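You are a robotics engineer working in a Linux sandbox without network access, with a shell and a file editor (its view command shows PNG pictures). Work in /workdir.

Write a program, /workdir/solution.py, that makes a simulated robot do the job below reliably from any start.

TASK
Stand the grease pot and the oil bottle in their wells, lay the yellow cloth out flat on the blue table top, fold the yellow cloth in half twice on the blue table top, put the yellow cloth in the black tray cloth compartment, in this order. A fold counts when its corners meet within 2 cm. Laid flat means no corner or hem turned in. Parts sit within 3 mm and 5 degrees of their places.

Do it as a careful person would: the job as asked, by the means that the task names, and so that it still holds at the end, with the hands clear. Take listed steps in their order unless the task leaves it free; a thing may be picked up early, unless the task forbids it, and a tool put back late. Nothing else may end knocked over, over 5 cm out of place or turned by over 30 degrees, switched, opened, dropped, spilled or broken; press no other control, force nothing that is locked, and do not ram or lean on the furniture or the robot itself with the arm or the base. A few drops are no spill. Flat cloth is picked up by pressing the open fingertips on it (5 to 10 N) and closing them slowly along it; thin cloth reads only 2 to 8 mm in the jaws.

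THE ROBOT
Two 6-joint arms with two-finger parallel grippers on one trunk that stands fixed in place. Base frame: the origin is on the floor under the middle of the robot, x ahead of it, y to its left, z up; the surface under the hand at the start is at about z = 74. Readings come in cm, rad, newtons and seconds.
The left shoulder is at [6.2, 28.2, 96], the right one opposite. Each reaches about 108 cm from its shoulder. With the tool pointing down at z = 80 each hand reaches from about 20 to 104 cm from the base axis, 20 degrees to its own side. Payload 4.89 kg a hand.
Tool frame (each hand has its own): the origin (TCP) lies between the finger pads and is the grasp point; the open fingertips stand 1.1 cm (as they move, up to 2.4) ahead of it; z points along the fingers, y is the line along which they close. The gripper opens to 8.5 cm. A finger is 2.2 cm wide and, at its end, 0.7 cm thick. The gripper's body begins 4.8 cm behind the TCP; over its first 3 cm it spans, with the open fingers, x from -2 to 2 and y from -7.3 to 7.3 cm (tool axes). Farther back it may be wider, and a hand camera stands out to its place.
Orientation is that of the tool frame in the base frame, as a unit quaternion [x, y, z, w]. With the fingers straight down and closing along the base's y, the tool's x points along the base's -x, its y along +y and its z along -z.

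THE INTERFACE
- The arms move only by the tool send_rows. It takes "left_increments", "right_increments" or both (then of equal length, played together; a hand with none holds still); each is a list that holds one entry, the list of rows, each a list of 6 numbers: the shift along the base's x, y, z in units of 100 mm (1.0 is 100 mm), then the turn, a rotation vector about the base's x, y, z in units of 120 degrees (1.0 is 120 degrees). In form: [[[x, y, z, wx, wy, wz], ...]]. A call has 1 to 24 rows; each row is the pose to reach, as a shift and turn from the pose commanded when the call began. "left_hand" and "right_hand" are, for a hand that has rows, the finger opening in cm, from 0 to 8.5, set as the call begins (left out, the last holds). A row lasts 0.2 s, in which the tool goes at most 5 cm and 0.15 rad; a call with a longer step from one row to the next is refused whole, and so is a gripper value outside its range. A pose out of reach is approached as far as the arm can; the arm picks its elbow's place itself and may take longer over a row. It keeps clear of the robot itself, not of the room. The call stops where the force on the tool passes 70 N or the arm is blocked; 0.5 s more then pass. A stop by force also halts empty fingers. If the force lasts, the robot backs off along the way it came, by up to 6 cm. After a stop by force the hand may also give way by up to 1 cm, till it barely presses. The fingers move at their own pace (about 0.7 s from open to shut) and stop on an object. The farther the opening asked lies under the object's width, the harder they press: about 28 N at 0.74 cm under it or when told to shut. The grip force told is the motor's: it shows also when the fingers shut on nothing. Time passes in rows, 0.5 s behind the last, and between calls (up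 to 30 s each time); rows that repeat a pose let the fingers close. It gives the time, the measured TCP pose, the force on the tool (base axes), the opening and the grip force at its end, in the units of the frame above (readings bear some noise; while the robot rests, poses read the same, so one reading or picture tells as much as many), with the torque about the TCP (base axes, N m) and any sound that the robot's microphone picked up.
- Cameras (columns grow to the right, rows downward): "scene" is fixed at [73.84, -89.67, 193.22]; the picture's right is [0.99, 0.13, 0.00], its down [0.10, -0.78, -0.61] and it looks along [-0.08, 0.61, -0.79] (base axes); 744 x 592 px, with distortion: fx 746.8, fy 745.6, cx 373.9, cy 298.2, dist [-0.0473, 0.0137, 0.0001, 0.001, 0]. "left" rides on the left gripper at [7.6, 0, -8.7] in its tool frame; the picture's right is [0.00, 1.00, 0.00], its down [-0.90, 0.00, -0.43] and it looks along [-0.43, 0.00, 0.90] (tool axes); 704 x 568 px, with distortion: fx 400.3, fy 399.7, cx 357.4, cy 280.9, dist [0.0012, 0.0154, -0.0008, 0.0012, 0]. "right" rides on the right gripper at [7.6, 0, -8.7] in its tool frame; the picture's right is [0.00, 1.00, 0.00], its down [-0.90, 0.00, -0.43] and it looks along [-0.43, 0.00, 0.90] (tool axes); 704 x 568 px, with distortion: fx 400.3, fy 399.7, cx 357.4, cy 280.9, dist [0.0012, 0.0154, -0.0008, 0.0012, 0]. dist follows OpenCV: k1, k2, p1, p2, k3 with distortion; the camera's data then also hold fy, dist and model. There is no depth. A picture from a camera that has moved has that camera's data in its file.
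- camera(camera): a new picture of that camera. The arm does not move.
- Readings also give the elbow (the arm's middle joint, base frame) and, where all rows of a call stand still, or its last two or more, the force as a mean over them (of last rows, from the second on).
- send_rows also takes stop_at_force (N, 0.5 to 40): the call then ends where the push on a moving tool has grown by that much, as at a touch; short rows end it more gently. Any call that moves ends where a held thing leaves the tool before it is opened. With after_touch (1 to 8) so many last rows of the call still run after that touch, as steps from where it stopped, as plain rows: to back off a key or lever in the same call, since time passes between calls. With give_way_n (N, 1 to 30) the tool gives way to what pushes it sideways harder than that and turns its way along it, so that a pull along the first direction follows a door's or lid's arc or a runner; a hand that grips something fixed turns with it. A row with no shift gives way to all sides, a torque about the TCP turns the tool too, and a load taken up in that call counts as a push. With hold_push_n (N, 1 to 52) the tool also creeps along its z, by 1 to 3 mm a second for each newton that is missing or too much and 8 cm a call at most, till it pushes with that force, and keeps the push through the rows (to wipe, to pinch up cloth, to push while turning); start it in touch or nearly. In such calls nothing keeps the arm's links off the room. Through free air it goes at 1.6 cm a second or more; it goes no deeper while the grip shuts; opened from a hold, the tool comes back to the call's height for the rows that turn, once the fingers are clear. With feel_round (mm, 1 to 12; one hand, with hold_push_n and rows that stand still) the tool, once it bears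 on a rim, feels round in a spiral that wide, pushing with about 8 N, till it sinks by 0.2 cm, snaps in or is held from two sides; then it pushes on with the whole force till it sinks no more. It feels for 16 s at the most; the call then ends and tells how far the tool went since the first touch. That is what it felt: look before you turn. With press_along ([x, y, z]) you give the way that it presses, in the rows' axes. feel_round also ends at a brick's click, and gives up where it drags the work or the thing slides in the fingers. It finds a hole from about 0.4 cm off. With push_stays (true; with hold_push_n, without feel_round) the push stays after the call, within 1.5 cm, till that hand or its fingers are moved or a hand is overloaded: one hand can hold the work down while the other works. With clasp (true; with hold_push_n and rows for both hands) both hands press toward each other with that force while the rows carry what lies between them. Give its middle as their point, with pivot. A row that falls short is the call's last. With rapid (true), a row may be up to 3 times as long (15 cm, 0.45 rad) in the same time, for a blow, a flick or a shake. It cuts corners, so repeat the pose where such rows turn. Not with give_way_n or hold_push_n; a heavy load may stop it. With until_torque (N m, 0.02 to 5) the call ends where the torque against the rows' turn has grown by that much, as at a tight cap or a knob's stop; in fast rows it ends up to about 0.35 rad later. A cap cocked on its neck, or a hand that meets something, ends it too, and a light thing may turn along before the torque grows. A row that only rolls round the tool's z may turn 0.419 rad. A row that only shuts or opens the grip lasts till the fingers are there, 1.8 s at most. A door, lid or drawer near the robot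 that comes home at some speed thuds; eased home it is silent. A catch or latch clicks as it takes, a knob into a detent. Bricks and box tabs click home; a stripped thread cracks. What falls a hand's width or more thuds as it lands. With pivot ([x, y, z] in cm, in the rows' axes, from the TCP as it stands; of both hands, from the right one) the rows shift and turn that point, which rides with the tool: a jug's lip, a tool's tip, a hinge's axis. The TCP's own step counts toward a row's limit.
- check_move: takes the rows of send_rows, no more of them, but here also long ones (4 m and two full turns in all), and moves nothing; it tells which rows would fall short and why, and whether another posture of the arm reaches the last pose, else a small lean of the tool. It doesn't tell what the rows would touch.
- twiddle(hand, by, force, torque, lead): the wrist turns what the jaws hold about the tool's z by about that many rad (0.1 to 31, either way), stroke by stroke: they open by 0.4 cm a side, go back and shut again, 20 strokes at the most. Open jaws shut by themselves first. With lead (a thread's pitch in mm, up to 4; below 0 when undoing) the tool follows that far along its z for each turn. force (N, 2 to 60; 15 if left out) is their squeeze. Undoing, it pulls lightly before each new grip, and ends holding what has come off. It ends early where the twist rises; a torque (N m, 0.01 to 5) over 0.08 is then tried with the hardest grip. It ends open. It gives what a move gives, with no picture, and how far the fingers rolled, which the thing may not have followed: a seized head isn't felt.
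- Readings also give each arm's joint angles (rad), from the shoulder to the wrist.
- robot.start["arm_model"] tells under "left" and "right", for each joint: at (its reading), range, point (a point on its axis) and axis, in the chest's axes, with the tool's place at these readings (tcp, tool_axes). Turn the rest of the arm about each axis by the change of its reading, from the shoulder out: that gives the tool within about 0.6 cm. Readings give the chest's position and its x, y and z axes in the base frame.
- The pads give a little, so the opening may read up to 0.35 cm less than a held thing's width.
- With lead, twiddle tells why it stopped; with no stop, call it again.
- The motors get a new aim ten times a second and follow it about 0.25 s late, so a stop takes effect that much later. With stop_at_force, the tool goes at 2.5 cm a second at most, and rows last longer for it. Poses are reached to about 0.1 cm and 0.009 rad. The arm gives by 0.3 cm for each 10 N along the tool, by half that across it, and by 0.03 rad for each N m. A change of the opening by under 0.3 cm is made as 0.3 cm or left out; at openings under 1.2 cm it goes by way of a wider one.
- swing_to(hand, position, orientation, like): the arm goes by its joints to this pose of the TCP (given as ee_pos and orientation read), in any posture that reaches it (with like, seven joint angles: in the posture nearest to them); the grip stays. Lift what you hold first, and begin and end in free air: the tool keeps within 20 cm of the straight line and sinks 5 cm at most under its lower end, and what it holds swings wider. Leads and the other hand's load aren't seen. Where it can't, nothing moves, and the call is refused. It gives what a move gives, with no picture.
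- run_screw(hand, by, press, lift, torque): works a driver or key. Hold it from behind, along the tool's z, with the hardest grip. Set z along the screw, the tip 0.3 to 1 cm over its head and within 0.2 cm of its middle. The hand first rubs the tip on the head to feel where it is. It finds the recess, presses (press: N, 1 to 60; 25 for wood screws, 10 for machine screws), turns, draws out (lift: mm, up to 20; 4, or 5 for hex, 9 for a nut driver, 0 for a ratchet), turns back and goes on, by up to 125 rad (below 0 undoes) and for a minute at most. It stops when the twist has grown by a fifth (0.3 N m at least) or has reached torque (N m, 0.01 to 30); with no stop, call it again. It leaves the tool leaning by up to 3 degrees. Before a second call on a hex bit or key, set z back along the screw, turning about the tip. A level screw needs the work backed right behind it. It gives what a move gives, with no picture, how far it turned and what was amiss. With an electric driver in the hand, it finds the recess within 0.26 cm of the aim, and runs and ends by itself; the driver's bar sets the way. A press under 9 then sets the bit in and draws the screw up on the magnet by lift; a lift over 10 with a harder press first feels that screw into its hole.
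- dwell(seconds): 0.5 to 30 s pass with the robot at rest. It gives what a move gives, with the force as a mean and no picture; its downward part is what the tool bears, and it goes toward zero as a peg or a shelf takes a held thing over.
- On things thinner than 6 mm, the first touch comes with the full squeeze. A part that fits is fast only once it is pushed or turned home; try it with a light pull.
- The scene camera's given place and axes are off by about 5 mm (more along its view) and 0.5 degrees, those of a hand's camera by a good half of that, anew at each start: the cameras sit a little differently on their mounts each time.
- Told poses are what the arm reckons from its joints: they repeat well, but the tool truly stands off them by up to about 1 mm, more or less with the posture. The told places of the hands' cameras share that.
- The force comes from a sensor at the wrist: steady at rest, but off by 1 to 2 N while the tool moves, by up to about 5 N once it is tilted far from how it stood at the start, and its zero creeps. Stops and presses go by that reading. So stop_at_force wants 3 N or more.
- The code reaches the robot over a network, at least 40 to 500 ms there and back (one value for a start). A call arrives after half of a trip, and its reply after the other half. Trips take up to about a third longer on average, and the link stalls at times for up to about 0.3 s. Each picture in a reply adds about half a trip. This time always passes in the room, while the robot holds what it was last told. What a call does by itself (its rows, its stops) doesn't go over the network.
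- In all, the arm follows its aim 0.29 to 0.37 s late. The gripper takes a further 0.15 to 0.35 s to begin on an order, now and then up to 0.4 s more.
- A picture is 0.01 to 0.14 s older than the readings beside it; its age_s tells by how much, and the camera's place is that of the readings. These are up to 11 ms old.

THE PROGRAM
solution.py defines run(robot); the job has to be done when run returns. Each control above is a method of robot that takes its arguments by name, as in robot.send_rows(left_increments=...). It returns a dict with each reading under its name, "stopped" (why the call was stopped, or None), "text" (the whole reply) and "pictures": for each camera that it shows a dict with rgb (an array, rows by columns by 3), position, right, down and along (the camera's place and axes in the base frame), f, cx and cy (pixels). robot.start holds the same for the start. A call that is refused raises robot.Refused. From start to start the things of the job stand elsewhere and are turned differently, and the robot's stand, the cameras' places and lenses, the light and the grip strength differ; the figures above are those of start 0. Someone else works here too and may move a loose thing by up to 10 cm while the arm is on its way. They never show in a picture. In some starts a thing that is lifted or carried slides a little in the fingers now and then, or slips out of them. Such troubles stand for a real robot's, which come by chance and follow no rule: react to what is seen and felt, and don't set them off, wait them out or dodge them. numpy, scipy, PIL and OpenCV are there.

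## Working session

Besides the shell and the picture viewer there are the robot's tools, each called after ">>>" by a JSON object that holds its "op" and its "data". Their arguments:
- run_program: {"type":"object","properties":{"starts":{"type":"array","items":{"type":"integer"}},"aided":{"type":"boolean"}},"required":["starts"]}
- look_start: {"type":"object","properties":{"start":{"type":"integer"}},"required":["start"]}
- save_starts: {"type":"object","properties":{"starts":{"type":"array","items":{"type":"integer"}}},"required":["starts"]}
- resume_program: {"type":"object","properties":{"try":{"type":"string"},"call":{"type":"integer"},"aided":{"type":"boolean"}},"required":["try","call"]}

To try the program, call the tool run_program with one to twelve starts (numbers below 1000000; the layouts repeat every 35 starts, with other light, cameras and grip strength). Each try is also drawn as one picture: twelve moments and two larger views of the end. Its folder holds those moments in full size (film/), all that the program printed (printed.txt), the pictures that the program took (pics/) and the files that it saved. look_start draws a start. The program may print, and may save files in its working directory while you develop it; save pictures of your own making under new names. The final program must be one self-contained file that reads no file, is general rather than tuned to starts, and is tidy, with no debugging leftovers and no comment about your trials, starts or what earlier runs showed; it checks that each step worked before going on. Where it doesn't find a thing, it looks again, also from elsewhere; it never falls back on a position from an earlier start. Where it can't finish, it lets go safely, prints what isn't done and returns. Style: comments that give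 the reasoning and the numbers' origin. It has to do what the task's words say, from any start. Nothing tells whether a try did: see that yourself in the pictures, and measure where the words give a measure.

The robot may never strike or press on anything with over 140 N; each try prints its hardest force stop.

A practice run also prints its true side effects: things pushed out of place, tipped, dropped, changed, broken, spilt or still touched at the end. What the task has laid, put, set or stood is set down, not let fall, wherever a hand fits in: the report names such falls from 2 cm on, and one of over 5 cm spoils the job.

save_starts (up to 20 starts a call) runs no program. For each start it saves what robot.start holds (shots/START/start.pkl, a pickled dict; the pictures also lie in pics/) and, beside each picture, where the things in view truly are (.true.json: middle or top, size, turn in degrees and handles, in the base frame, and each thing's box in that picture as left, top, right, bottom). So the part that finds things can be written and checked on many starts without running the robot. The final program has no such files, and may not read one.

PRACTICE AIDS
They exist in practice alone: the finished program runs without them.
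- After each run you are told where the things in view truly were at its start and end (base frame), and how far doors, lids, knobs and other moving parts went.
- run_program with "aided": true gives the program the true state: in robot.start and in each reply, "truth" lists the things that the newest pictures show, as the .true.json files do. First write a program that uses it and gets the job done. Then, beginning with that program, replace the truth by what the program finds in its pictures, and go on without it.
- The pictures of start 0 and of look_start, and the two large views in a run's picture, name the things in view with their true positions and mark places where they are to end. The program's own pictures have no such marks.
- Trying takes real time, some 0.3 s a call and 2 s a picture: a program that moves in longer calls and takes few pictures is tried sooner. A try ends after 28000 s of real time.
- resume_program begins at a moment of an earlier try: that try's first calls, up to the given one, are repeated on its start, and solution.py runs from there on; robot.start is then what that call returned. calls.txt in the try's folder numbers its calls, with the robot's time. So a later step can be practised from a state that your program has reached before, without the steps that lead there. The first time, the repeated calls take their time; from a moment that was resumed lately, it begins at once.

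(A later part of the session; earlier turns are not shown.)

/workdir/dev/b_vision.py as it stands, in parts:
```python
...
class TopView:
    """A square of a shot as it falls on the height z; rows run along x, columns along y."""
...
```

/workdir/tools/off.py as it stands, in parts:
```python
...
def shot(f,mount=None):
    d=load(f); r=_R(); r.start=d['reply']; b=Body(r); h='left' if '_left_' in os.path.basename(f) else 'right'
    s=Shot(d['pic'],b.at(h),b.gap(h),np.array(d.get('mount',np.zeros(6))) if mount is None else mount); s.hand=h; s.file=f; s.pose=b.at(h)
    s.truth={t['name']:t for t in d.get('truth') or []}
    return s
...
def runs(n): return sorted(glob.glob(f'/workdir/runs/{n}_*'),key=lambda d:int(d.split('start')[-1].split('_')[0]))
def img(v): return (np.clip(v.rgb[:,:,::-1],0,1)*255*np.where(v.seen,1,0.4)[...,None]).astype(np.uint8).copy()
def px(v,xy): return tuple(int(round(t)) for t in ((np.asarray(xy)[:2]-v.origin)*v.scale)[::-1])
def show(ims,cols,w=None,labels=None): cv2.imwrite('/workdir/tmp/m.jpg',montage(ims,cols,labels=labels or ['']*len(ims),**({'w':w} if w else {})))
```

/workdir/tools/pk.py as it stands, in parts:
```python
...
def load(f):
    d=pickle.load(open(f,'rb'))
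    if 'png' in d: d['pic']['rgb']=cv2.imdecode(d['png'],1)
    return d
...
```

```bash
cd /workdir && cat dev/x_common.py dev/x_new.py
```

```text
Z = 74.0
PARK = {'left': pose((35, 42), 105, 0.3), 'right': pose((35, -42), 105, -0.3)}
X = np.array([1.0, 0])
def own():
    return np.array(TRUTH['yellow cloth']['own_corners'])
def look(b, h, xy, tag, z=108, multi=True):
    o = 'left' if h == 'right' else 'right'
    offs = [(0, 0), (0, -12), (0, 12), (-12, 0)] if multi else [(0, 0)]
    for k, (dx, dy) in enumerate(offs):
        b.move({h: within_reach(h, pose((xy[0] + 2 + dx, xy[1] + dy), z, 0, (-0.2 - dx / 60, 0))), o: PARK[o]}, jaws={h: OPEN})
        b.picture(h, tag + str(k))
def pinch(b, G, gap=3.0, push=6, pics=False, mode=0):
    b.move({h: raised(p, 12) for h, p in G.items()}, jaws={h: gap for h in G})
    for h in G: b.picture(h, 'hover')
    b.move({h: raised(p, 1.0) for h, p in G.items()})
    b.move({h: raised(p, -1) for h, p in G.items()}, speed=0.5, stop_at_force=4)
    if len(G) > 1: b.stay(list(G), 2, hold_push_n=push)
    if mode == 0:
        b.stay(list(G), 3, {h: 0 for h in G}, hold_push_n=push)
    elif mode == 1:
        b.stay(list(G), 3, {h: 1.3 for h in G}, hold_push_n=push)
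        b.stay(list(G), 1, {h: 0 for h in G})
    else:
        b.stay(list(G), 1, {h: 0 for h in G})
    log('  pinch', mode, [(b.gap(h), b.readings[h + '_grasp_force'], b.force(h)[2]) for h in G], b.readings['time_s'])
    if pics:
        for h in G: b.picture(h, 'pinched')
def closing(v, prefer):
    "yaw at which the jaws close along v, nearest to prefer"
    return prefer + wrap(heading(v) - np.pi / 2 - prefer, np.pi)
def spread(b, P, C, bulk, W, x_end, mode=0, drag=38, lean=0.3, height=1.0, press=False, flap=0, gap=3.0):
    "P: two points, C: their inward directions"
    best = None
    for order in ((0, 1), (1, 0)):
        e = unit(P[order[0]] - P[order[1]]); th = wrap(np.pi / 2 - heading(e))
        n = left_of(e) * np.sign(left_of(e) @ (bulk - P[0]))
        for flips in itertools.product((-1, 0, 1), repeat=2):
            G = {}; Y = {}; cost = abs(th); ok = True
            for h, k, f in zip(HANDS, order, flips):
                y0 = closing(C[k], 0) + f * np.pi
                G[h] = within_reach(h, pose(P[k], Z, y0), along=towards(y0), most=0.5)
                Y[h] = y0 + wrap(heading(n) - heading(C[k])) + th
                a = Arm(h, G[h]); a2 = Arm(h, pose((x_end, W + SIDE[h] * 14), Z, Y[h]))
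                ok &= a.fits and abs(Y[h] - a2.bearing) < 2.8
                cost += 0.3 * abs(y0 - a.bearing) + 0.5 * abs(Y[h] + SIDE[h] * 1.57) + 3 * np.linalg.norm(G[h][4:])
            if ok and clearance(G['left'], G['right']) > 1.5 and (best is None or cost < best[0]): best = cost, G, Y, th
    cost, G, Y, th = best
    pinch(b, G, gap=gap, mode=mode)
    L, R = b.at('left'), b.at('right')
    d = dist(L[:2], R[:2]); mid = (L[:2] + R[:2]) / 2
    def both(x, z, w, lean=0.0):
        return {h: within_reach(h, pose((x, W + SIDE[h] * w / 2), z, Y[h], (lean, 0)), along=X) for h in HANDS}
    xs = x_end + drag
    path = {h: [] for h in HANDS}
    for t in np.linspace(0, 1, 9)[1:]:
        s = np.clip((t - 0.25) / 0.75, 0, 1)
        m = mid + s * (np.array([xs - 8, W]) - mid); e = towards(np.pi / 2 - th * (1 - s))
        for h in HANDS:
            path[h].append(within_reach(h, pose(m + SIDE[h] * e * (d - 2 * min(1, 4 * t)) / 2, Z + 36 * min(1, t * 1.6), G[h][3] + s * (Y[h] - G[h][3]))))
    b.follow(path, speed=3)
    b.move(both(xs - 8, Z + 36, 44), speed=0.5, stop_at_force=4)
    w = dist(b.at('left')[:2], b.at('right')[:2]); log('  TAUT', round(w, 1), round(d, 1), [b.gap(h) for h in HANDS])
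    b.picture('scene', 'taut')
    w -= 0.8
    b.move(both(xs, Z + 33, w), speed=2)
    Q = [both(xs - 5, Z + 27, w, 0.1), both(x_end + 6, Z + 4, w, lean), both(x_end, Z + height, w, lean)]
    if flap: Q = Q[:1] + [both(x_end + 2, Z + flap + 3, w, 0), both(x_end - 1, Z + flap + 0.7, w - 0.5, -0.3), both(x_end, Z + 0.5 * flap + 0.4, w - 1.0, -0.3), both(x_end + 0.3, Z + 0.25, w - 1.2, 0)]
    b.follow({h: [p[h] for p in Q] for h in HANDS}, speed=2.5)
    if flap: b.stay(HANDS, 2, hold_push_n=3)
    R = {h: b.at(h) for h in HANDS}
    b.set_jaws({h: gap for h in HANDS})
    b.move({h: raised(R[h], 6) for h in HANDS}); b.picture('right', 'released'); log('REL', own().tolist())
    if press:
        b.move({h: pose(R[h][:2], Z + 3, R[h][3]) for h in HANDS}, jaws={h: 0 for h in HANDS})
        b.move({h: pose(R[h][:2], Z - 0.5, R[h][3]) for h in HANDS}, speed=0.5, stop_at_force=4)
        b.move({h: raised(R[h], 6) for h in HANDS}); b.picture('right', 'pressed'); log('PRESSED', own().tolist())
    b.move({h: raised(R[h], 15) for h in HANDS})
    return w
def table():
    return np.array(TRUTH['black tray']['centre'][:2]) + [16, -23.5] if 'black tray' in TRUTH else np.array(TRUTH['blue table top']['top'][:2])
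def tips(idx):
    "for corners idx: height and how far each is short of the place where the flat cloth would have it"
    c = own(); out = []
    for k in idx:
        nb = [j for j in ((k + 1) % 4, (k + 3) % 4) if j not in idx][0]
        out.append((round(c[k, 2] - 74.1, 1), round(dist(c[k, :2], c[nb, :2]), 1)))
    return out, round(dist(c[idx[0], :2], c[idx[1], :2]), 1), TRUTH['yellow cloth']['lies_open']
def relay(b, W, x_end, far=True, gap=2.2, depth=1.7, side=1.4, height=1.0, lean=0.3, slack=0.8, iron=0):
    c = own(); order = np.argsort(c[:, 0]); idx = list(order[2:] if far else order[:2])
    idx.sort(key=lambda k: -c[k, 1]); m = c[:, :2].mean(0)
    e = unit(c[idx[0], :2] - c[idx[1], :2]); n = left_of(e) * np.sign(left_of(e) @ (m - c[idx[0], :2]))
    G = {}
    for h, k in zip(HANDS, idx):
        y = closing(n, -SIDE[h] * 1.57)
        G[h] = pose(c[k, :2] - SIDE[h] * side * e + (depth - gap / 2) * n, Z, y)
    pinch(b, G, gap=gap, mode=2, push=5)
    d = dist(G['left'][:2], G['right'][:2])
    def both(x, z, w, lean=0.0):
        return {h: within_reach(h, pose((x, W + SIDE[h] * w / 2), z, -SIDE[h] * 1.57, (lean, 0)), along=X) for h in HANDS}
    w = d - slack; xs = x_end + 38; x0 = G['left'][0]
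    Q = [both(x0 + n[0] * 3, Z + 8, w), both(x0 + n[0] * 8, Z + 25, w), both(xs - 3, Z + 35, w), both(xs, Z + 33, w)]
    b.follow({h: [p[h] for p in Q] for h in HANDS}, speed=3)
    Q = [both(xs - 5, Z + 27, w, 0.15), both(x_end + 6, Z + 3 + height, w, lean), both(x_end, Z + height, w, lean)]
    if flap: Q = Q[:1] + [both(x_end + 2, Z + flap + 3, w, 0), both(x_end - 1, Z + flap + 0.7, w - 0.5, -0.3), both(x_end, Z + 0.5 * flap + 0.4, w - 1.0, -0.3), both(x_end + 0.3, Z + 0.25, w - 1.2, 0)]
    b.follow({h: [p[h] for p in Q] for h in HANDS}, speed=2.5)
    if flap: b.stay(HANDS, 2, hold_push_n=3)
    b.picture('right', 'held'); print('  held', tips(idx))
    P = {h: b.at(h) for h in HANDS}
    b.set_jaws({h: 2.0 for h in HANDS})
    b.follow({h: [P[h] + [-3, 0, 0.7, 0, 0, 0], P[h] + [-3, 0, 5, 0, 0, 0], pose(P[h][:2] + [2, 0], Z + 7, P[h][3])] for h in HANDS}, speed=2)
    for h in HANDS: b.picture(h, 'released')
    print('  released', tips(idx))
    c = own()
    if iron:
        b.set_jaws({h: 0 for h in HANDS})
        paths = {}
        for h, k in zip(HANDS, idx):
            q = c[k, :2]; y = -SIDE[h] * 1.57
            if iron == 1:   # level stroke outwards, just over the cloth
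                a = q + [4, -SIDE[h] * 0.9]; z = q + [-2.5, -SIDE[h] * 0.9]
                paths[h] = [pose(a, Z + 3, y), pose(a, Z + 0.35, y), pose(z, Z + 0.35, y), pose(z, Z + 4, y)]
            elif iron == 2:  # slanting down onto the tip
                a = q + [2.5, -SIDE[h] * 0.9]; z = q + [-0.4, -SIDE[h] * 0.9]
                paths[h] = [pose(a, Z + 3, y), pose(a, Z + 1.4, y), pose(z + [0.4, 0], Z + 0.5, y), pose(z, Z + 0.0, y), pose(z, Z + 0.0, y), pose(z, Z + 4, y)]
            else:  # diagonal stroke, the hands pull against each other
                a = q + [3, -SIDE[h] * 7]; z = q + [-1.2, SIDE[h] * 1.5]
                paths[h] = [pose(a, Z + 3, y), pose(a, Z + 0.3, y), pose(z, Z + 0.3, y), pose(z, Z + 4, y)]
        b.move({h: p[0] for h, p in paths.items()})
        b.follow({h: p[1:] for h, p in paths.items()}, speed=0.7)
        b.move({h: pose(c[k, :2], Z + 7, -SIDE[h] * 1.57) for h, k in zip(HANDS, idx)}, jaws={h: 3 for h in HANDS})
        for h in HANDS: b.picture(h, 'ironed')
        print('  ironed', iron, tips(idx), 'shift', np.round((own() - c)[[k for k in range(4) if k not in idx], 0], 1))
def first_lay(b, r=1.2, **k):
    tab = table(); W = tab[1] - 10; x_end = 46
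    c = own(); m = np.array(TRUTH['yellow cloth']['centre'][:2])
    C = [unit(m - c[k, :2]) for k in (3, 2)]; P = [c[j, :2] + r * u for j, u in zip((3, 2), C)]
    spread(b, P, C, m, W, x_end, mode=2, **k)
    look(b, 'right', (x_end + 15, W), 'first', multi=False); log('FLAT', TRUTH['yellow cloth']['lies_open'], corner_gaps(), own().tolist())
    return W
def grab(b, G, gap, push=6):
    H = list(G)
    b.move({h: raised(p, 8) for h, p in G.items()}, jaws={h: gap for h in G})
    b.move({h: raised(p, 1.5) for h, p in G.items()})
    b.move({h: raised(p, -1) for h, p in G.items()}, speed=0.5, stop_at_force=4)
    b.stay(H, 2, hold_push_n=push)
    b.stay(H, 1, {h: 0 for h in H})
    log('GRAB', [(b.gap(h), b.readings[h + '_grasp_force']) for h in H])
    return all(b.gap(h) > 0.08 for h in H)
def state(b, h, tag, xy=None):
    if xy is not None: look(b, h, xy, tag, z=98, multi=False)
    else: b.picture(h, tag)
    log('STATE', tag, corner_gaps(), own().tolist(), TRUTH['yellow cloth']['top_z'])
def put(b, n, opening=2.0, rise=0.7):
    H = list(n); P = {h: b.at(h) for h in H}
    b.set_jaws({h: opening for h in H})
    b.follow({h: [P[h] + [*(3.5 * n[h]), rise, 0, 0, 0], P[h] + [*(4 * n[h]), 8, 0, 0, 0]] for h in H}, speed=2)
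def run(robot):
    try: main(robot)
    except Exception:
        import traceback; log(traceback.format_exc()); print('EXC', traceback.format_exc()[-120:])
def frame():
    c = own()[:, :2]; o = np.argsort(c[:, 0])
    return sorted(o[:2], key=lambda k: -c[k, 1]), sorted(o[2:], key=lambda k: -c[k, 1])
def drape(b, E, d, L, lean, height, floor=Z, run=7, tag='', over=2.5):
    "E: hand -> end place; the cloth hangs L under the tips"
    P = {h: b.at(h) for h in E}
    def at(back, z, l): return {h: pose(E[h] - back * d, floor + z, P[h][3], -l * d) for h in E}
    b.move({h: pose(P[h][:2], Z + L + over, P[h][3]) for h in E}, speed=1.5)
    b.move(at(L + run, L + over, 0), speed=2); b.stay(list(E), 3)
    if tag: b.picture(list(E)[0], 'hang' + tag); stack('hang' + tag, ORDER)
    Q = [at(L + run - 2, L - 0.3, 0), at(L + run * 0.2, L - 2.5, 0.1 * lean), at(0.4 * L, 0.45 * L, 0.7 * lean), at(1.5, height + 1.2, lean), at(0, height, lean)]
    b.follow({h: [q[h] for q in Q] for h in E}, speed=1.5)

def sides():
    c = own(); D = lambda i, j: round(dist(c[i, :2], c[j, :2]), 1)
    return TRUTH['yellow cloth']['lies_open'], [D(0, 1), D(1, 2), D(2, 3), D(3, 0)], [D(0, 2), D(1, 3)], (c[:, 2] - 74.1).round(1).tolist()
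def stack(tag, order):
    c = own(); m = c.mean(0); xy = max(dist(p[:2], q[:2]) for p in c for q in c)
    log('STACK', tag, '3d', max(corner_gaps().values()), 'xy', round(xy, 1), [(c[k] - [m[0], m[1], 74.1]).round(1).tolist() for k in order])
def short(gap): return 5.7 - np.sqrt(5.7**2 - max(gap / 2 - 0.5, 0)**2)
def gather(b, G, gap, push=6, step=1.0, anchor=None, top=1.5, shut=True, last=1.5):
    "anchor: hand -> direction of the finger that stays"
    H = list(G)
    b.move({h: raised(p, 8) for h, p in G.items()}, jaws={h: gap for h in G})
    b.move({h: raised(p, top - short(gap)) for h, p in G.items()})
    b.move({h: raised(p, -1 - short(gap)) for h, p in G.items()}, speed=0.5, stop_at_force=4)
    b.stay(H, 2, hold_push_n=push)
    if step:
        n = int(np.ceil((gap - last) / step)); s = (gap - last) / n
        for k in range(n):
            g = gap - (k + 1) * s
            rows = {h: [[*(anchor[h] * s / 20 * t if anchor else (0, 0)), 0, 0, 0, 0] for t in (0.5, 1)] for h in H}
            b.send({h: [list(map(float, r)) for r in R] for h, R in rows.items()}, {h: g for h in H}, hold_push_n=push)
    if not shut: return
    b.stay(H, 1, {h: 0 for h in H})
    log('GATHER', gap, push, step, [(b.gap(h), b.readings[h + '_grasp_force']) for h in H])
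def nudge(b, h, at, by, yaw):
    p = pose(at, Z, yaw)
    b.move({h: raised(p, 6)}, jaws={h: 0}); b.move({h: raised(p, 1.8)})
    b.move({h: raised(p, -1)}, speed=0.4, stop_at_force=3)
    b.move({h: b.at(h) + [*by, 0, 0, 0, 0]}, speed=0.4)
    b.move({h: raised(b.at(h), 8)})
ORDER = [0, 1, 2, 3]
def square(b, h, d, kind, tag):
    c = own()[ORDER]; along = c[:, :2] @ d; f = -left_of(d); by = along[3] - along.min()
    if by < 0.5: return
    edge = along.min() + {'fence': -0.15, 'pin': 0.45}[kind]; lean = {'fence': 0.08, 'pin': 0.04}[kind]; gap = by + 2.0
    by = by + {'fence': 0.0, 'pin': -0.45}[kind]
    xy = (edge + gap / 2) * d + ((c[:, :2] @ f).max() + 2.5) * f
    p = pose(xy, c[:, 2].min() - 0.1, closing(d, 0), lean * d)
    gather(b, {h: p}, gap, 5, 0.6, {h: -d}, top=2.0, shut=False, last=gap - by)
    b.picture(h, 'squaring' + tag); b.move({h: raised(b.at(h), 10)}); b.picture(h, 'squared' + tag); log('SQUARE', kind, round(by, 1)); stack('sq' + tag, ORDER)
def drape(b, E, d, L, lean, height, floor=Z, run=7, tag='', over=2.5):
    P = {h: b.at(h) for h in E}; f = left_of(d); base = {h: (P[h][4:] @ f) * f for h in E}
    def at(back, z, l): return {h: pose(E[h] - back * d, floor + z, P[h][3], base[h] - l * d) for h in E}
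    b.move({h: pose(P[h][:2], Z + L + over, P[h][3], base[h]) for h in E}, speed=1.5)
    b.move(at(L + run, L + over, 0), speed=2); b.stay(list(E), 3)
    if tag: b.picture(list(E)[0], 'hang' + tag); stack('hang' + tag, ORDER)
    Q = [at(L + run - 2, L - 0.3, 0), at(L + run * 0.2, L - 2.5, 0.1 * lean), at(0.4 * L, 0.45 * L, 0.7 * lean), at(1.5, height + 1.2, lean), at(0, height, lean)]
    b.follow({h: [q[h] for q in Q] for h in E}, speed=1.5)
def fold2two(b, A, B, gap, pre, shift=-0.3, push=7, lean=0.6, offs=(2.5, 13.0), tilt=0.25):
    d = unit(A - B); f = -left_of(d); c = own()[:, :2]; m = (A + B) / 2 + shift * d
    G = {'left': pose(m + offs[0] * f, Z + 0.2, closing(d, 0), tilt * f), 'right': pose(m + offs[1] * f, Z + 0.2, closing(d, np.pi), -tilt * f)}
    b.move({'left': raised(G['left'], 12) + [-10, 0, 0, 0, 0, 0], 'right': raised(G['right'], 12) + [5, -10, 0, 0, 0, 0]})
    if pre:
        gather(b, G, gap, push, 1.3, shut=False, last=gap - pre)
        b.move({h: raised(b.at(h), 1.5) for h in G}); b.set_jaws({h: gap for h in G})
    gather(b, G, gap, push, 1.3)
    b.picture('left', 'pinched2')
    log('PULLED IN', gap, pre, [round(float((own()[k, :2] - c[k]) @ d), 1) for k in ORDER], b.gap('left'), b.gap('right'))
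    E = {h: G[h][:2] + 4 * d for h in G}; depth = (gap + pre) / 2 - 0.3
    drape(b, E, d, 15.7 - depth, lean, 1.6, tag='2')
    put(b, {h: d * 1.3 for h in G}, 1.8)
    b.move({'left': b.at('left') + [-10, 0, 5, 0, 0, 0], 'right': b.at('right') + [3, -20, 5, 0, 0, 0]})
    look(b, 'left', m + 7.5 * f - 2 * d, 'packet', z=98, multi=False); stack('fold2', ORDER); log('TOP', TRUTH['yellow cloth']['top_z'])
    return d, f
def wedge(b, edge, d, lean=0.85, gap=3.0, depth=3.6, pin_at=6.0, n=12, wig=0.9):
    pin_gap = 5.0; f = left_of(d)
    P = pose(edge - pin_at * d, Z - short(pin_gap), closing(f, heading(d)), 0.3 * d)
    def G(inside, z, aside=0.0):  # lower finger's outer tip edge
        r = gap / 2 + 0.7; s = short(gap)
        return pose(edge + aside * f - (inside + r * np.cos(lean) + s * np.sin(lean)) * d, z + r * np.sin(lean) - s * np.cos(lean), closing(d, 0), -lean * d)
    b.move({'right': raised(P, 12), 'left': G(-4, Z + 8)}, jaws={'right': pin_gap, 'left': gap})
    touch(b, 'right', P, 4, 3.0); b.stay(['right'], 2, hold_push_n=4, push_stays=True)
    touch(b, 'left', G(-2, Z), 3, 1.0); z = b.at('left')[2] - G(-2, 0)[2] + 0.05
    b.move({'left': G(-2, z)}); b.picture('left', 'before')
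    b.follow({'left': [G(-0.7 + (depth + 0.7) * i / n, z, wig * (-1)**i * (0 < i < n)) for i in range(n + 1)]}, speed=0.5)
    b.picture('left', 'wedged')
    b.set_jaws({'left': 1.5}); b.set_jaws({'left': 0}); log('WEDGED', b.gap('left'), b.readings['left_grasp_force'])
    b.move({'right': raised(b.at('right'), 8)}); b.picture('right', 'regrip'); stack('regrip', ORDER); b.move({'right': PARK['right']})
    return depth
def drag_in(b, d, depth, mid, lean=0.7, height=1.5):
    comp = table() + [-12.8, 23.5]; L = 15.7 - depth; p = b.at('left'); Y = np.array([0, 1.0]); yaw = closing(Y, p[3])
    wall = comp[1] - 10.3; x = comp[0]
    Q = [pose(p[:2] + 0.3 * d, p[2] + 1.5, p[3], p[4:]), pose(p[:2] + 3 * d, Z + 5, p[3], p[4:]), pose((x, wall - 4), Z + 5, yaw, -0.85 * Y),
         pose((x, wall + L - 1), Z + 5, yaw, -0.85 * Y), pose((x, wall + L + 1.0), Z + 4.5, yaw, -0.8 * Y), pose((x, wall + L + 2.4), Z + 0.4 + height, yaw, -lean * Y)]
    b.follow({'left': Q[:3]}, speed=1); b.picture('left', 'dragged'); stack('dragged', ORDER)
    b.follow({'left': Q[3:]}, speed=1); d = Y
    b.picture('left', 'down'); stack('down', ORDER)
    p = b.at('left'); b.set_jaws({'left': 2.5}); back = np.r_[d * np.sin(lean), np.cos(lean), 0, 0, 0]
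    b.follow({'left': [p + [*(1.5 * d), 0.5, 0, 0, 0], p + [*(1.5 * d), 0.5, 0, 0, 0] + 5 * back, raised(p + 7 * back, 5)]}, speed=1)
    look(b, 'left', comp, 'end', z=98, multi=False); stack('end', ORDER); log('TOP', TRUTH['yellow cloth']['top_z'], 'MARGIN', (own()[:, 1].min() - comp[1] + 10.3).round(1))
def fold1(b, W, x_mid):
    gap, side = 3.5, 4.5
    N, F = frame(); c = own()[:, :2]; ORDER[:] = (N[0], F[0], F[1], N[1])
    M = [(c[a] + c[f]) / 2 for a, f in zip(N, F)]; e = unit(M[0] - M[1]); n = -left_of(e)
    G = {h: pose(m - SIDE[h] * side * e, Z, closing(n, -SIDE[h] * 1.57)) for h, m in zip(HANDS, M)}
    gather(b, G, gap, 6, 0)
    by = x_mid + 6.2 - (M[0][0] + M[1][0]) / 2
    drape(b, {h: G[h][:2] + by * n for h in HANDS}, n, 15.7 - gap / 2, 0.7, 1.5)
    put(b, {h: n for h in HANDS}, 1.4)
    look(b, 'right', (x_mid, W), 'fold1', z=98, multi=False)
    c = own(); log('FOLD1', [(c[a] - c[f]).round(1).tolist() for a, f in zip(N, F)], c[:, 0].mean().round(1))
    c = own()[:, :2]; b.move({'right': PARK['right']})
    return (c[N[0]] + c[F[0]]) / 2, (c[N[1]] + c[F[1]]) / 2
```

```bash
cd /workdir && cat dev/x_more.py dev/e17.py dev/e18.py tools/off.py tools/mock.py tools/pk.py tools/grid.py; ls dev runs | head -80
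```

```text
def fold1(b, W):
    gap, side = 3.5, 4.5
    N, F = frame(); c = own()[:, :2]; ORDER[:] = (N[0], F[0], F[1], N[1])
    M = [(c[a] + c[f]) / 2 for a, f in zip(N, F)]; e = unit(M[0] - M[1]); n = -left_of(e)
    G = {h: pose(m - SIDE[h] * side * e, Z, closing(n, -SIDE[h] * 1.57)) for h, m in zip(HANDS, M)}
    gather(b, G, gap, 6, 0)
    drape(b, {h: G[h][:2] + 7 * n for h in HANDS}, n, 15.7 - gap / 2, 0.7, 1.5)
    put(b, {h: n for h in HANDS}, 1.4)
    look(b, 'right', (58, W), 'fold1', z=98, multi=False)
    c = own(); log('FOLD1', [(c[a] - c[f]).round(1).tolist() for a, f in zip(N, F)])
    c = own()[:, :2]; b.move({'right': PARK['right']})
    return (c[N[0]] + c[F[0]]) / 2, (c[N[1]] + c[F[1]]) / 2
def fold2(b, A, B, off=7.5, pre=4.0, shift=-0.4, push=7, lean=0.6):
    d = unit(A - B); f = -left_of(d); gap = 8; c = own()[:, :2]
    G = {'left': pose((A + B) / 2 + off * f + shift * d, Z, closing(d, 0))}
    gather(b, G, gap, push, 1.3, shut=False, last=gap - pre)
    b.move({'left': raised(b.at('left'), 1.5)}); b.set_jaws({'left': gap})
    b.move({'left': raised(G['left'], -1 - short(gap))}, speed=0.5, stop_at_force=4); b.stay(['left'], 2, hold_push_n=push)
    for g in np.linspace(gap, 1.5, 6)[1:]: b.stay(['left'], 2, {'left': g}, hold_push_n=push)
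    b.set_jaws({'left': 0}); b.picture('left', 'pinched2')
    log('PULLED IN', off, [round(float((own()[k, :2] - c[k]) @ d), 1) for k in ORDER], b.gap('left'))
    E = G['left'][:2] + 4 * d; depth = (gap + pre) / 2 - 0.3
    drape(b, {'left': E}, d, 15.7 - depth, lean, 1.6)
    put(b, {'left': d * 1.3}, 1.8)
    look(b, 'left', E - 6 * d, 'packet', z=98, multi=False); stack('fold2', ORDER); log('TOP', TRUTH['yellow cloth']['top_z'])
    return d, f
def scoop(b, h, inner, outer, yaw, share, floor=Z, thick=0.45, push=6, last=1.6):
    "share: how much of the closing the outer finger does"
    u = unit(outer - inner); gap = dist(inner, outer); tilt = lambda g: min(thick / g, 0.25)
    p = pose((inner + outer) / 2 + short(gap) * tilt(gap) * -u, floor - short(gap), yaw, -tilt(gap) * u)
    b.move({h: raised(p, 9)}, jaws={h: gap}); b.move({h: raised(p, 2.2)})
    b.move({h: raised(p, -1)}, speed=0.5, stop_at_force=4); b.stay([h], 2, hold_push_n=push)
    log('SCOOP moment', b.readings[h + '_moment'], 'z', round(b.at(h)[2] + short(gap) - floor, 2))
    for g in np.linspace(gap, last, int(np.ceil((gap - last) / 0.8)) + 1)[1:]:
        now = b.at(h); goal = pose((inner + outer) / 2 + (gap - g) * (0.5 - share) * u, now[2], yaw, -tilt(g) * u)
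        b.send({h: [b.row(now, q) for q in between(now, goal, 2)]}, {h: g}, hold_push_n=push)
    b.set_jaws({h: 0}); log('SCOOPED', b.gap(h), b.readings[h + '_grasp_force'])
def touch(b, h, p, force=4, above=2.0):
    b.move({h: raised(p, above)}); b.move({h: raised(p, -1)}, speed=0.5, stop_at_force=force)
def wedge(b, edge, d, lean=0.85, gap=3.0, depth=4.0, pin_at=6.5, pin_gap=5.0, pics=True, lift=0.0):
    "edge: middle of the nose's end, d: outwards"
    P = pose(edge - pin_at * d, Z - short(pin_gap), closing(left_of(d), heading(d)), 0.3 * d)
    def G(inside, z):  # lower finger's outer tip edge
        r = gap / 2 + 0.7; s = short(gap)
        return pose(edge - (inside + r * np.cos(lean) + s * np.sin(lean)) * d, z + r * np.sin(lean) - s * np.cos(lean), closing(d, 0), -lean * d)
    b.move({'right': raised(P, 12), 'left': G(-3, Z + 8)}, jaws={'right': pin_gap, 'left': gap})
    touch(b, 'right', P, 5, 3.0)
    touch(b, 'left', G(-1.5, Z), 3, 1.0); z = b.at('left')[2] - G(-1.5, 0)[2]; log('WEDGE z', round(z, 2), b.force('left'), b.force('right'))
    z += 0.15
    b.move({'left': G(-1.5, z)}); b.follow({'left': [G(depth / 2, z), G(depth, z + lift)]}, speed=0.5)
    if pics: b.picture('right', 'wedged'); b.picture('left', 'wedgedL'); stack('wedged', ORDER)
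    b.move({'left': G(depth, z + lift) + [*(d * gap / 2 * np.cos(lean) * 0), 0, 0, 0, 0]}, jaws={'left': 1.5}); b.set_jaws({'left': 0}); log('WEDGED', b.gap('left'), b.readings['left_grasp_force'])
    if pics: b.picture('right', 'regrip')
    b.move({'right': raised(b.at('right'), 8)}); b.move({'right': PARK['right']})
def to_tray(b, d, depth, lean=0.7, height=1.5):
    comp = table() + [-12.8, 23.5]; L = 15.7 - depth; p = b.at('left')
    b.follow({'left': [pose(p[:2] - 1.5 * d, p[2] + 4, p[3], p[4:]), pose(p[:2] - 6 * d, Z + L, p[3], 0.3 * p[4:]), pose(p[:2] - 6 * d, Z + L + 5, p[3])]}, speed=1.5)
    drape(b, {'left': comp + (L - 7.8 + 0.5) * d}, d, L, lean, height, floor=Z + 0.4, run=3, over=5, tag='3')
    b.picture('left', 'down'); stack('down', ORDER)
    p = b.at('left'); b.set_jaws({'left': 2.5}); back = np.r_[d * np.sin(lean), np.cos(lean), 0, 0, 0]
    b.follow({'left': [p + [*(1.5 * d), 0.5, 0, 0, 0], p + [*(1.5 * d), 0.5, 0, 0, 0] + 5 * back, raised(p + 7 * back, 5)]}, speed=1)
    look(b, 'left', comp, 'end', z=98, multi=False); stack('end', ORDER); log('TOP', TRUTH['yellow cloth']['top_z'], 'MARGIN', (own()[:, 1].min() - comp[1] + 10.3).round(1))
def main(robot):
    b = Body(robot); _remember(robot.start); v = (START() // 35) % 12; h = 'left'
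    W = first_lay(b, r=1.2, lean=0, height=0.6, press=True); log('LAID', sides())
    if TRUTH['yellow cloth']['lies_open'] < 0.9: return
    A, B = fold1(b, W, 53)
    if v < 10: d, f = fold2two(b, A, B, *[(4, 0), (5.5, 0), (8, 0), (6, 3), (8, 4)][v // 2])
    else: d, f = fold2(b, A, B, off=7.5, push=7, shift=-0.45)
    if max(corner_gaps().values()) > 5: return
    o = outline(b.picture('left', 'packet'), (53, -10), 75)
    mid = (o.min(0) + o.max(0)) / 2; edge = edge_point(o, mid, d)
    depth = wedge(b, edge, d, n=[12, 18][v % 2]); drag_in(b, d, depth, mid)
def main(robot):
    b = Body(robot); _remember(robot.start)
    b.move({h: raised(b.at(h), 8) for h in HANDS})
    b.move({'left': viewpoint('left', (58, 18), 62), 'right': viewpoint('right', (58, -30), 62)})
    for h in HANDS: b.picture(h, 'survey')
    tray = np.array(TRUTH['black tray']['centre'][:2]); tab = table()
    for h in HANDS:
        o = [k for k in HANDS if k != h][0]
        b.move({o: PARK[o] + [0, SIDE[o] * 12, 8, 0, 0, 0]})
        for k, (yaw, height) in enumerate([(-1.3, 36), (0, 27), (1.3, 36), (0, 46)]):
            p = viewpoint(h, tray + [-4, 0], height, yaw - 0.3 * SIDE[h]); ok = b.move({h: p}); log('VIEW', h, p.round(1), ok, Arm(h, p).fits)
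            b.picture(h, f'cal{k}')
        if h == 'left':
            for n in ('grease pot', 'oil bottle'):
                b.move({h: viewpoint(h, np.array(TRUTH[n]['centre'][:2]) + [2, 0], 30)}); b.picture(h, n[:3])
            b.move({h: viewpoint(h, tray + [-9, 0], 19)}); b.picture(h, 'wells')
    c = np.array(TRUTH['yellow cloth']['centre'][:2]) if 'yellow cloth' in TRUTH else tab + [-5, -3]
    for k, (yaw, height) in enumerate([(0, 44), (1.5, 44), (-1.5, 44)]):
        b.move({'right': viewpoint('right', c, height, yaw)}); b.picture('right', f'heap{k}')
"offline: the program's parts, and saved pictures as Shots"
import sys,glob,pickle,os
sys.path.insert(0,'/workdir/tools')
from pk import load
from mont import montage
for _f in ('a_core','b_vision','c_bench','d_parts','e_cloth','f_fold'):
    if os.path.exists(f'/workdir/dev/{_f}.py'): exec(compile(open(f'/workdir/dev/{_f}.py').read(),_f,'exec'))
np.set_printoptions(precision=2,suppress=True,linewidth=200)
class _R: pass
def shot(f,mount=None):
    d=load(f); r=_R(); r.start=d['reply']; b=Body(r); h='left' if '_left_' in os.path.basename(f) else 'right'
    s=Shot(d['pic'],b.at(h),b.gap(h),np.array(d.get('mount',np.zeros(6))) if mount is None else mount); s.hand=h; s.file=f; s.pose=b.at(h)
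    s.truth={t['name']:t for t in d.get('truth') or []}
    return s
def shots(g): return [shot(f) for f in sorted(glob.glob(g))]
def runs(n): return sorted(glob.glob(f'/workdir/runs/{n}_*'),key=lambda d:int(d.split('start')[-1].split('_')[0]))
def img(v): return (np.clip(v.rgb[:,:,::-1],0,1)*255*np.where(v.seen,1,0.4)[...,None]).astype(np.uint8).copy()
def px(v,xy): return tuple(int(round(t)) for t in ((np.asarray(xy)[:2]-v.origin)*v.scale)[::-1])
def show(ims,cols,w=None,labels=None): cv2.imwrite('/workdir/tmp/m.jpg',montage(ims,cols,labels=labels or ['']*len(ims),**({'w':w} if w else {})))
"kinematic stand-in for the robot, to catch plain bugs"
import sys, pickle, numpy as np, runpy, os, copy
from scipy.spatial.transform import Rotation as R
class Refused(Exception): pass
class Mock:
    Refused = Refused
    def __init__(s, n):
        s.start = pickle.load(open(f'/workdir/shots/{n}/start.pkl', 'rb'))
        import json, glob
        s.start['truth'] = [t for f in glob.glob(f'/workdir/shots/{n}/pics/*.true.json') for t in json.load(open(f))['things']]
        for t in s.start['truth']:
            if t['name'] == 'yellow cloth': s.cl = t
        s.r = {k: v for k, v in s.start.items() if k not in ('pictures', 'truth')}; s.n = 0
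    def send_rows(s, **k):
        s.r = copy.deepcopy(s.r); s.r['stopped'] = None; s.r['text'] = ''; s.n += 1
        for h in ('left', 'right'):
            if h + '_increments' in k:
                rows = np.array(k[h + '_increments'][0]); assert 1 <= len(rows) <= 24
                d = np.diff(np.vstack([np.zeros(6), rows]), axis=0)
                assert np.linalg.norm(d[:, :3], axis=1).max() <= 0.5, 'long row'
                q = R.from_rotvec(np.vstack([np.zeros(3), rows[:, 3:]]) * np.radians(120))
                assert (q[1:] * q[:-1].inv()).magnitude().max() <= 0.15, 'long turn'
                s.r[h + '_ee_pos'] = list(np.array(s.r[h + '_ee_pos']) + rows[-1, :3] * 10)
                s.r[h + '_orientation'] = list((q[-1] * R.from_quat(s.r[h + '_orientation'])).as_quat())
                if h + '_hand' in k: s.r[h + '_finger_gap'] = max(k[h + '_hand'], 0.2)
        if s.n > 12: s.cl['lies_open'] = 1; s.cl['own_corners'] = [[75, -28, 74.1], [75, 3, 74.1], [44, 3.1, 74.1], [44, -28.1, 74.1]]
        return s.r
    def camera(s, camera): return dict(pictures=s.start['pictures'], truth=s.start['truth'])
    def dwell(s, seconds): return s.r
n = int(sys.argv[1]); os.makedirs(f'/workdir/tmp/mock_start{n}', exist_ok=True); os.chdir(f'/workdir/tmp/mock_start{n}')
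runpy.run_path('/workdir/solution.py')['run'](Mock(n % 35)); print('mock ok')
import sys,pickle,glob,cv2
sys.path.insert(0,'/workdir/tools')
from mont import montage
def load(f):
    d=pickle.load(open(f,'rb'))
    if 'png' in d: d['pic']['rgb']=cv2.imdecode(d['png'],1)
    return d
if __name__=='__main__':
    cols=int(sys.argv[1]); fs=[f for a in sys.argv[2:] for f in sorted(glob.glob(a))]
    ims=[load(f)['pic']['rgb'][:,:,::-1].copy() for f in fs]
    cv2.imwrite('/workdir/tmp/m.jpg',montage(ims,cols,labels=[f.replace('runs/','')[:-4] for f in fs]))
"grid.py RUN tag... : six starts a row"
import sys,glob,cv2,numpy as np
sys.path.insert(0,'/workdir/tools')
from pk import *
ds=sorted(glob.glob(f'/workdir/runs/{sys.argv[1]}*'),key=lambda d:int(d.split('start')[-1].split('_')[0]))
ims=[];lab=[]
for half in (ds[:6],ds[6:]):
  if not half: continue
  for t in sys.argv[2:]:
    near=t.startswith('+'); full=t.startswith('='); t=t.lstrip('+=')
    for k in range(6):
        d=half[k] if k<len(half) else 'none'
        f=sorted(glob.glob(f'{d}/p*{t}.pkl'))
        im=load(f[-1])['pic']['rgb'][:,:,::-1].copy() if f else np.zeros((568,704,3),np.uint8)
        ims.append(im if full else im[100:500,130:580] if near else im[60:460,130:580]); lab.append(d.split('start')[-1]+' '+t)
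cv2.imwrite('/workdir/tmp/m.jpg',montage(ims,6,w=260,labels=lab))
dev:
a_core.py
b_vision.py
c_bench.py
dbg.py
e1.py
e10.py
e11.py
e12.py
e13.py
e14.py
e15.py
e16.py
e17.py
e18.py
e2.py
e3.py
e4.py
e5.py
e6.py
e7.py
e8.py
e9.py
explib.py
r1.py
x_common.py
x_more.py
x_new.py
x_vis.py

runs:
002_start1
004_start0
005_start0
005_start11
005_start19
005_start2
006_start0
006_start19
006_start20
006_start21
006_start26
006_start8
007_start12
007_start17
007_start19
007_start20
007_start33
007_start8
008_start113
008_start148
008_start183
008_start218
008_start253
008_start43
008_start78
008_start8
009_start113
009_start148
009_start183
009_start218
009_start253
009_start288
009_start323
009_start358
009_start393
009_start43
009_start78
009_start8
010_start113
010_start148
010_start183
010_start218
010_start253
010_start43
010_start78
010_start8
011_start113
011_start148
011_start183
```

```bash
cd /workdir && cat dev/x_vis.py | head -60; cat tools/mont.py; cat > /tmp/t1.py <<'EOF'
exec(open('/workdir/tools/off.py').read())
M=pickle.load(open('/workdir/tmp/mounts.pkl','rb'))
ims=[];lab=[]
for d in runs('024'):
    mounts,labels=M[d]
    f=sorted(glob.glob(d+'/p*heap0.pkl'))[0]
    s=shot(f,mounts['right']); t=s.truth['yellow cloth']
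    v=TopView(s,t['centre'][:2],50,74.2,10); im=img(v)
    for k,c in enumerate(t['own_corners']):
        cv2.circle(im,px(v,c),4,(0,0,255),1); cv2.putText(im,str(k)+' %.1f'%(c[2]-74),px(v,c),0,0.5,(0,0,255),1)
    ims.append(im); lab.append(d[-8:])
show(ims,3,w=500,labels=lab)
EOF
python3 /tmp/t1.py
```

```text
class Shot:
    def __init__(self, picture):
        self.rgb = np.asarray(picture["rgb"], np.uint8)
        self.axes = np.array([picture["right"], picture["down"], picture["along"]], float)
        self.place = np.array(picture["position"], float)
        self.lens = np.array([[picture["f"], 0, picture["cx"]], [0, picture["fy"], picture["cy"]], [0, 0, 1]])
        self.distortion = np.array(picture["dist"], float)
        self.hue, self.colour, self.light = cv2.split(cv2.cvtColor(cv2.GaussianBlur(self.rgb, (0, 0), 0.8).astype(np.float32) / 255, cv2.COLOR_RGB2HSV))
    def on_level(self, pixels, z):
        flat = cv2.undistortPoints(np.asarray(pixels, float).reshape(-1, 1, 2), self.lens, self.distortion)[:, 0]
        rays = np.column_stack([flat, np.ones(len(flat))]) @ self.axes
        return (self.place + rays * ((z - self.place[2]) / rays[:, 2:]))[:, :2]
def outline(P, near, z=74.5):
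    s = Shot(P); m = ((s.hue > 33) & (s.hue < 68) & (s.colour > 0.33) & (s.light > 0.15)).astype(np.uint8)
    cs = [s.on_level(c[:, 0], z) for c in cv2.findContours(m, cv2.RETR_EXTERNAL, cv2.CHAIN_APPROX_NONE)[0] if cv2.contourArea(c) > 3000]
    return min(cs, key=lambda c: dist(c.mean(0), near))
def edge_point(o, centre, n):
    r = o - centre; k = np.abs(r @ left_of(n)) < 1.5
    return centre + n * (r[k] @ n).max()
import sys, cv2, numpy as np
def montage(ims, cols, w=None, labels=None):
    if w is None: w = 1800//cols
    h = max(int(im.shape[0]*w/im.shape[1]) for im in ims)
    rows=(len(ims)+cols-1)//cols
    M=np.zeros((rows*h,cols*w,3),np.uint8)
    for i,im in enumerate(ims):
        if im.ndim==2: im=cv2.cvtColor(im,cv2.COLOR_GRAY2BGR)
        t=cv2.resize(im,(w,int(im.shape[0]*w/im.shape[1])),interpolation=cv2.INTER_AREA)
        if labels: 
            cv2.putText(t,str(labels[i]),(4,16),0,0.5,(0,0,0),3); cv2.putText(t,str(labels[i]),(4,16),0,0.5,(255,255,255),1)
        M[(i//cols)*h:(i//cols)*h+t.shape[0],(i%cols)*w:(i%cols+1)*w]=t
    return M
if __name__=='__main__':
    out=sys.argv[1]; cols=int(sys.argv[2]); fs=sys.argv[3:]
    cv2.imwrite(out,montage([cv2.imread(f) for f in fs],cols,labels=[f[-32:] for f in fs]))
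```

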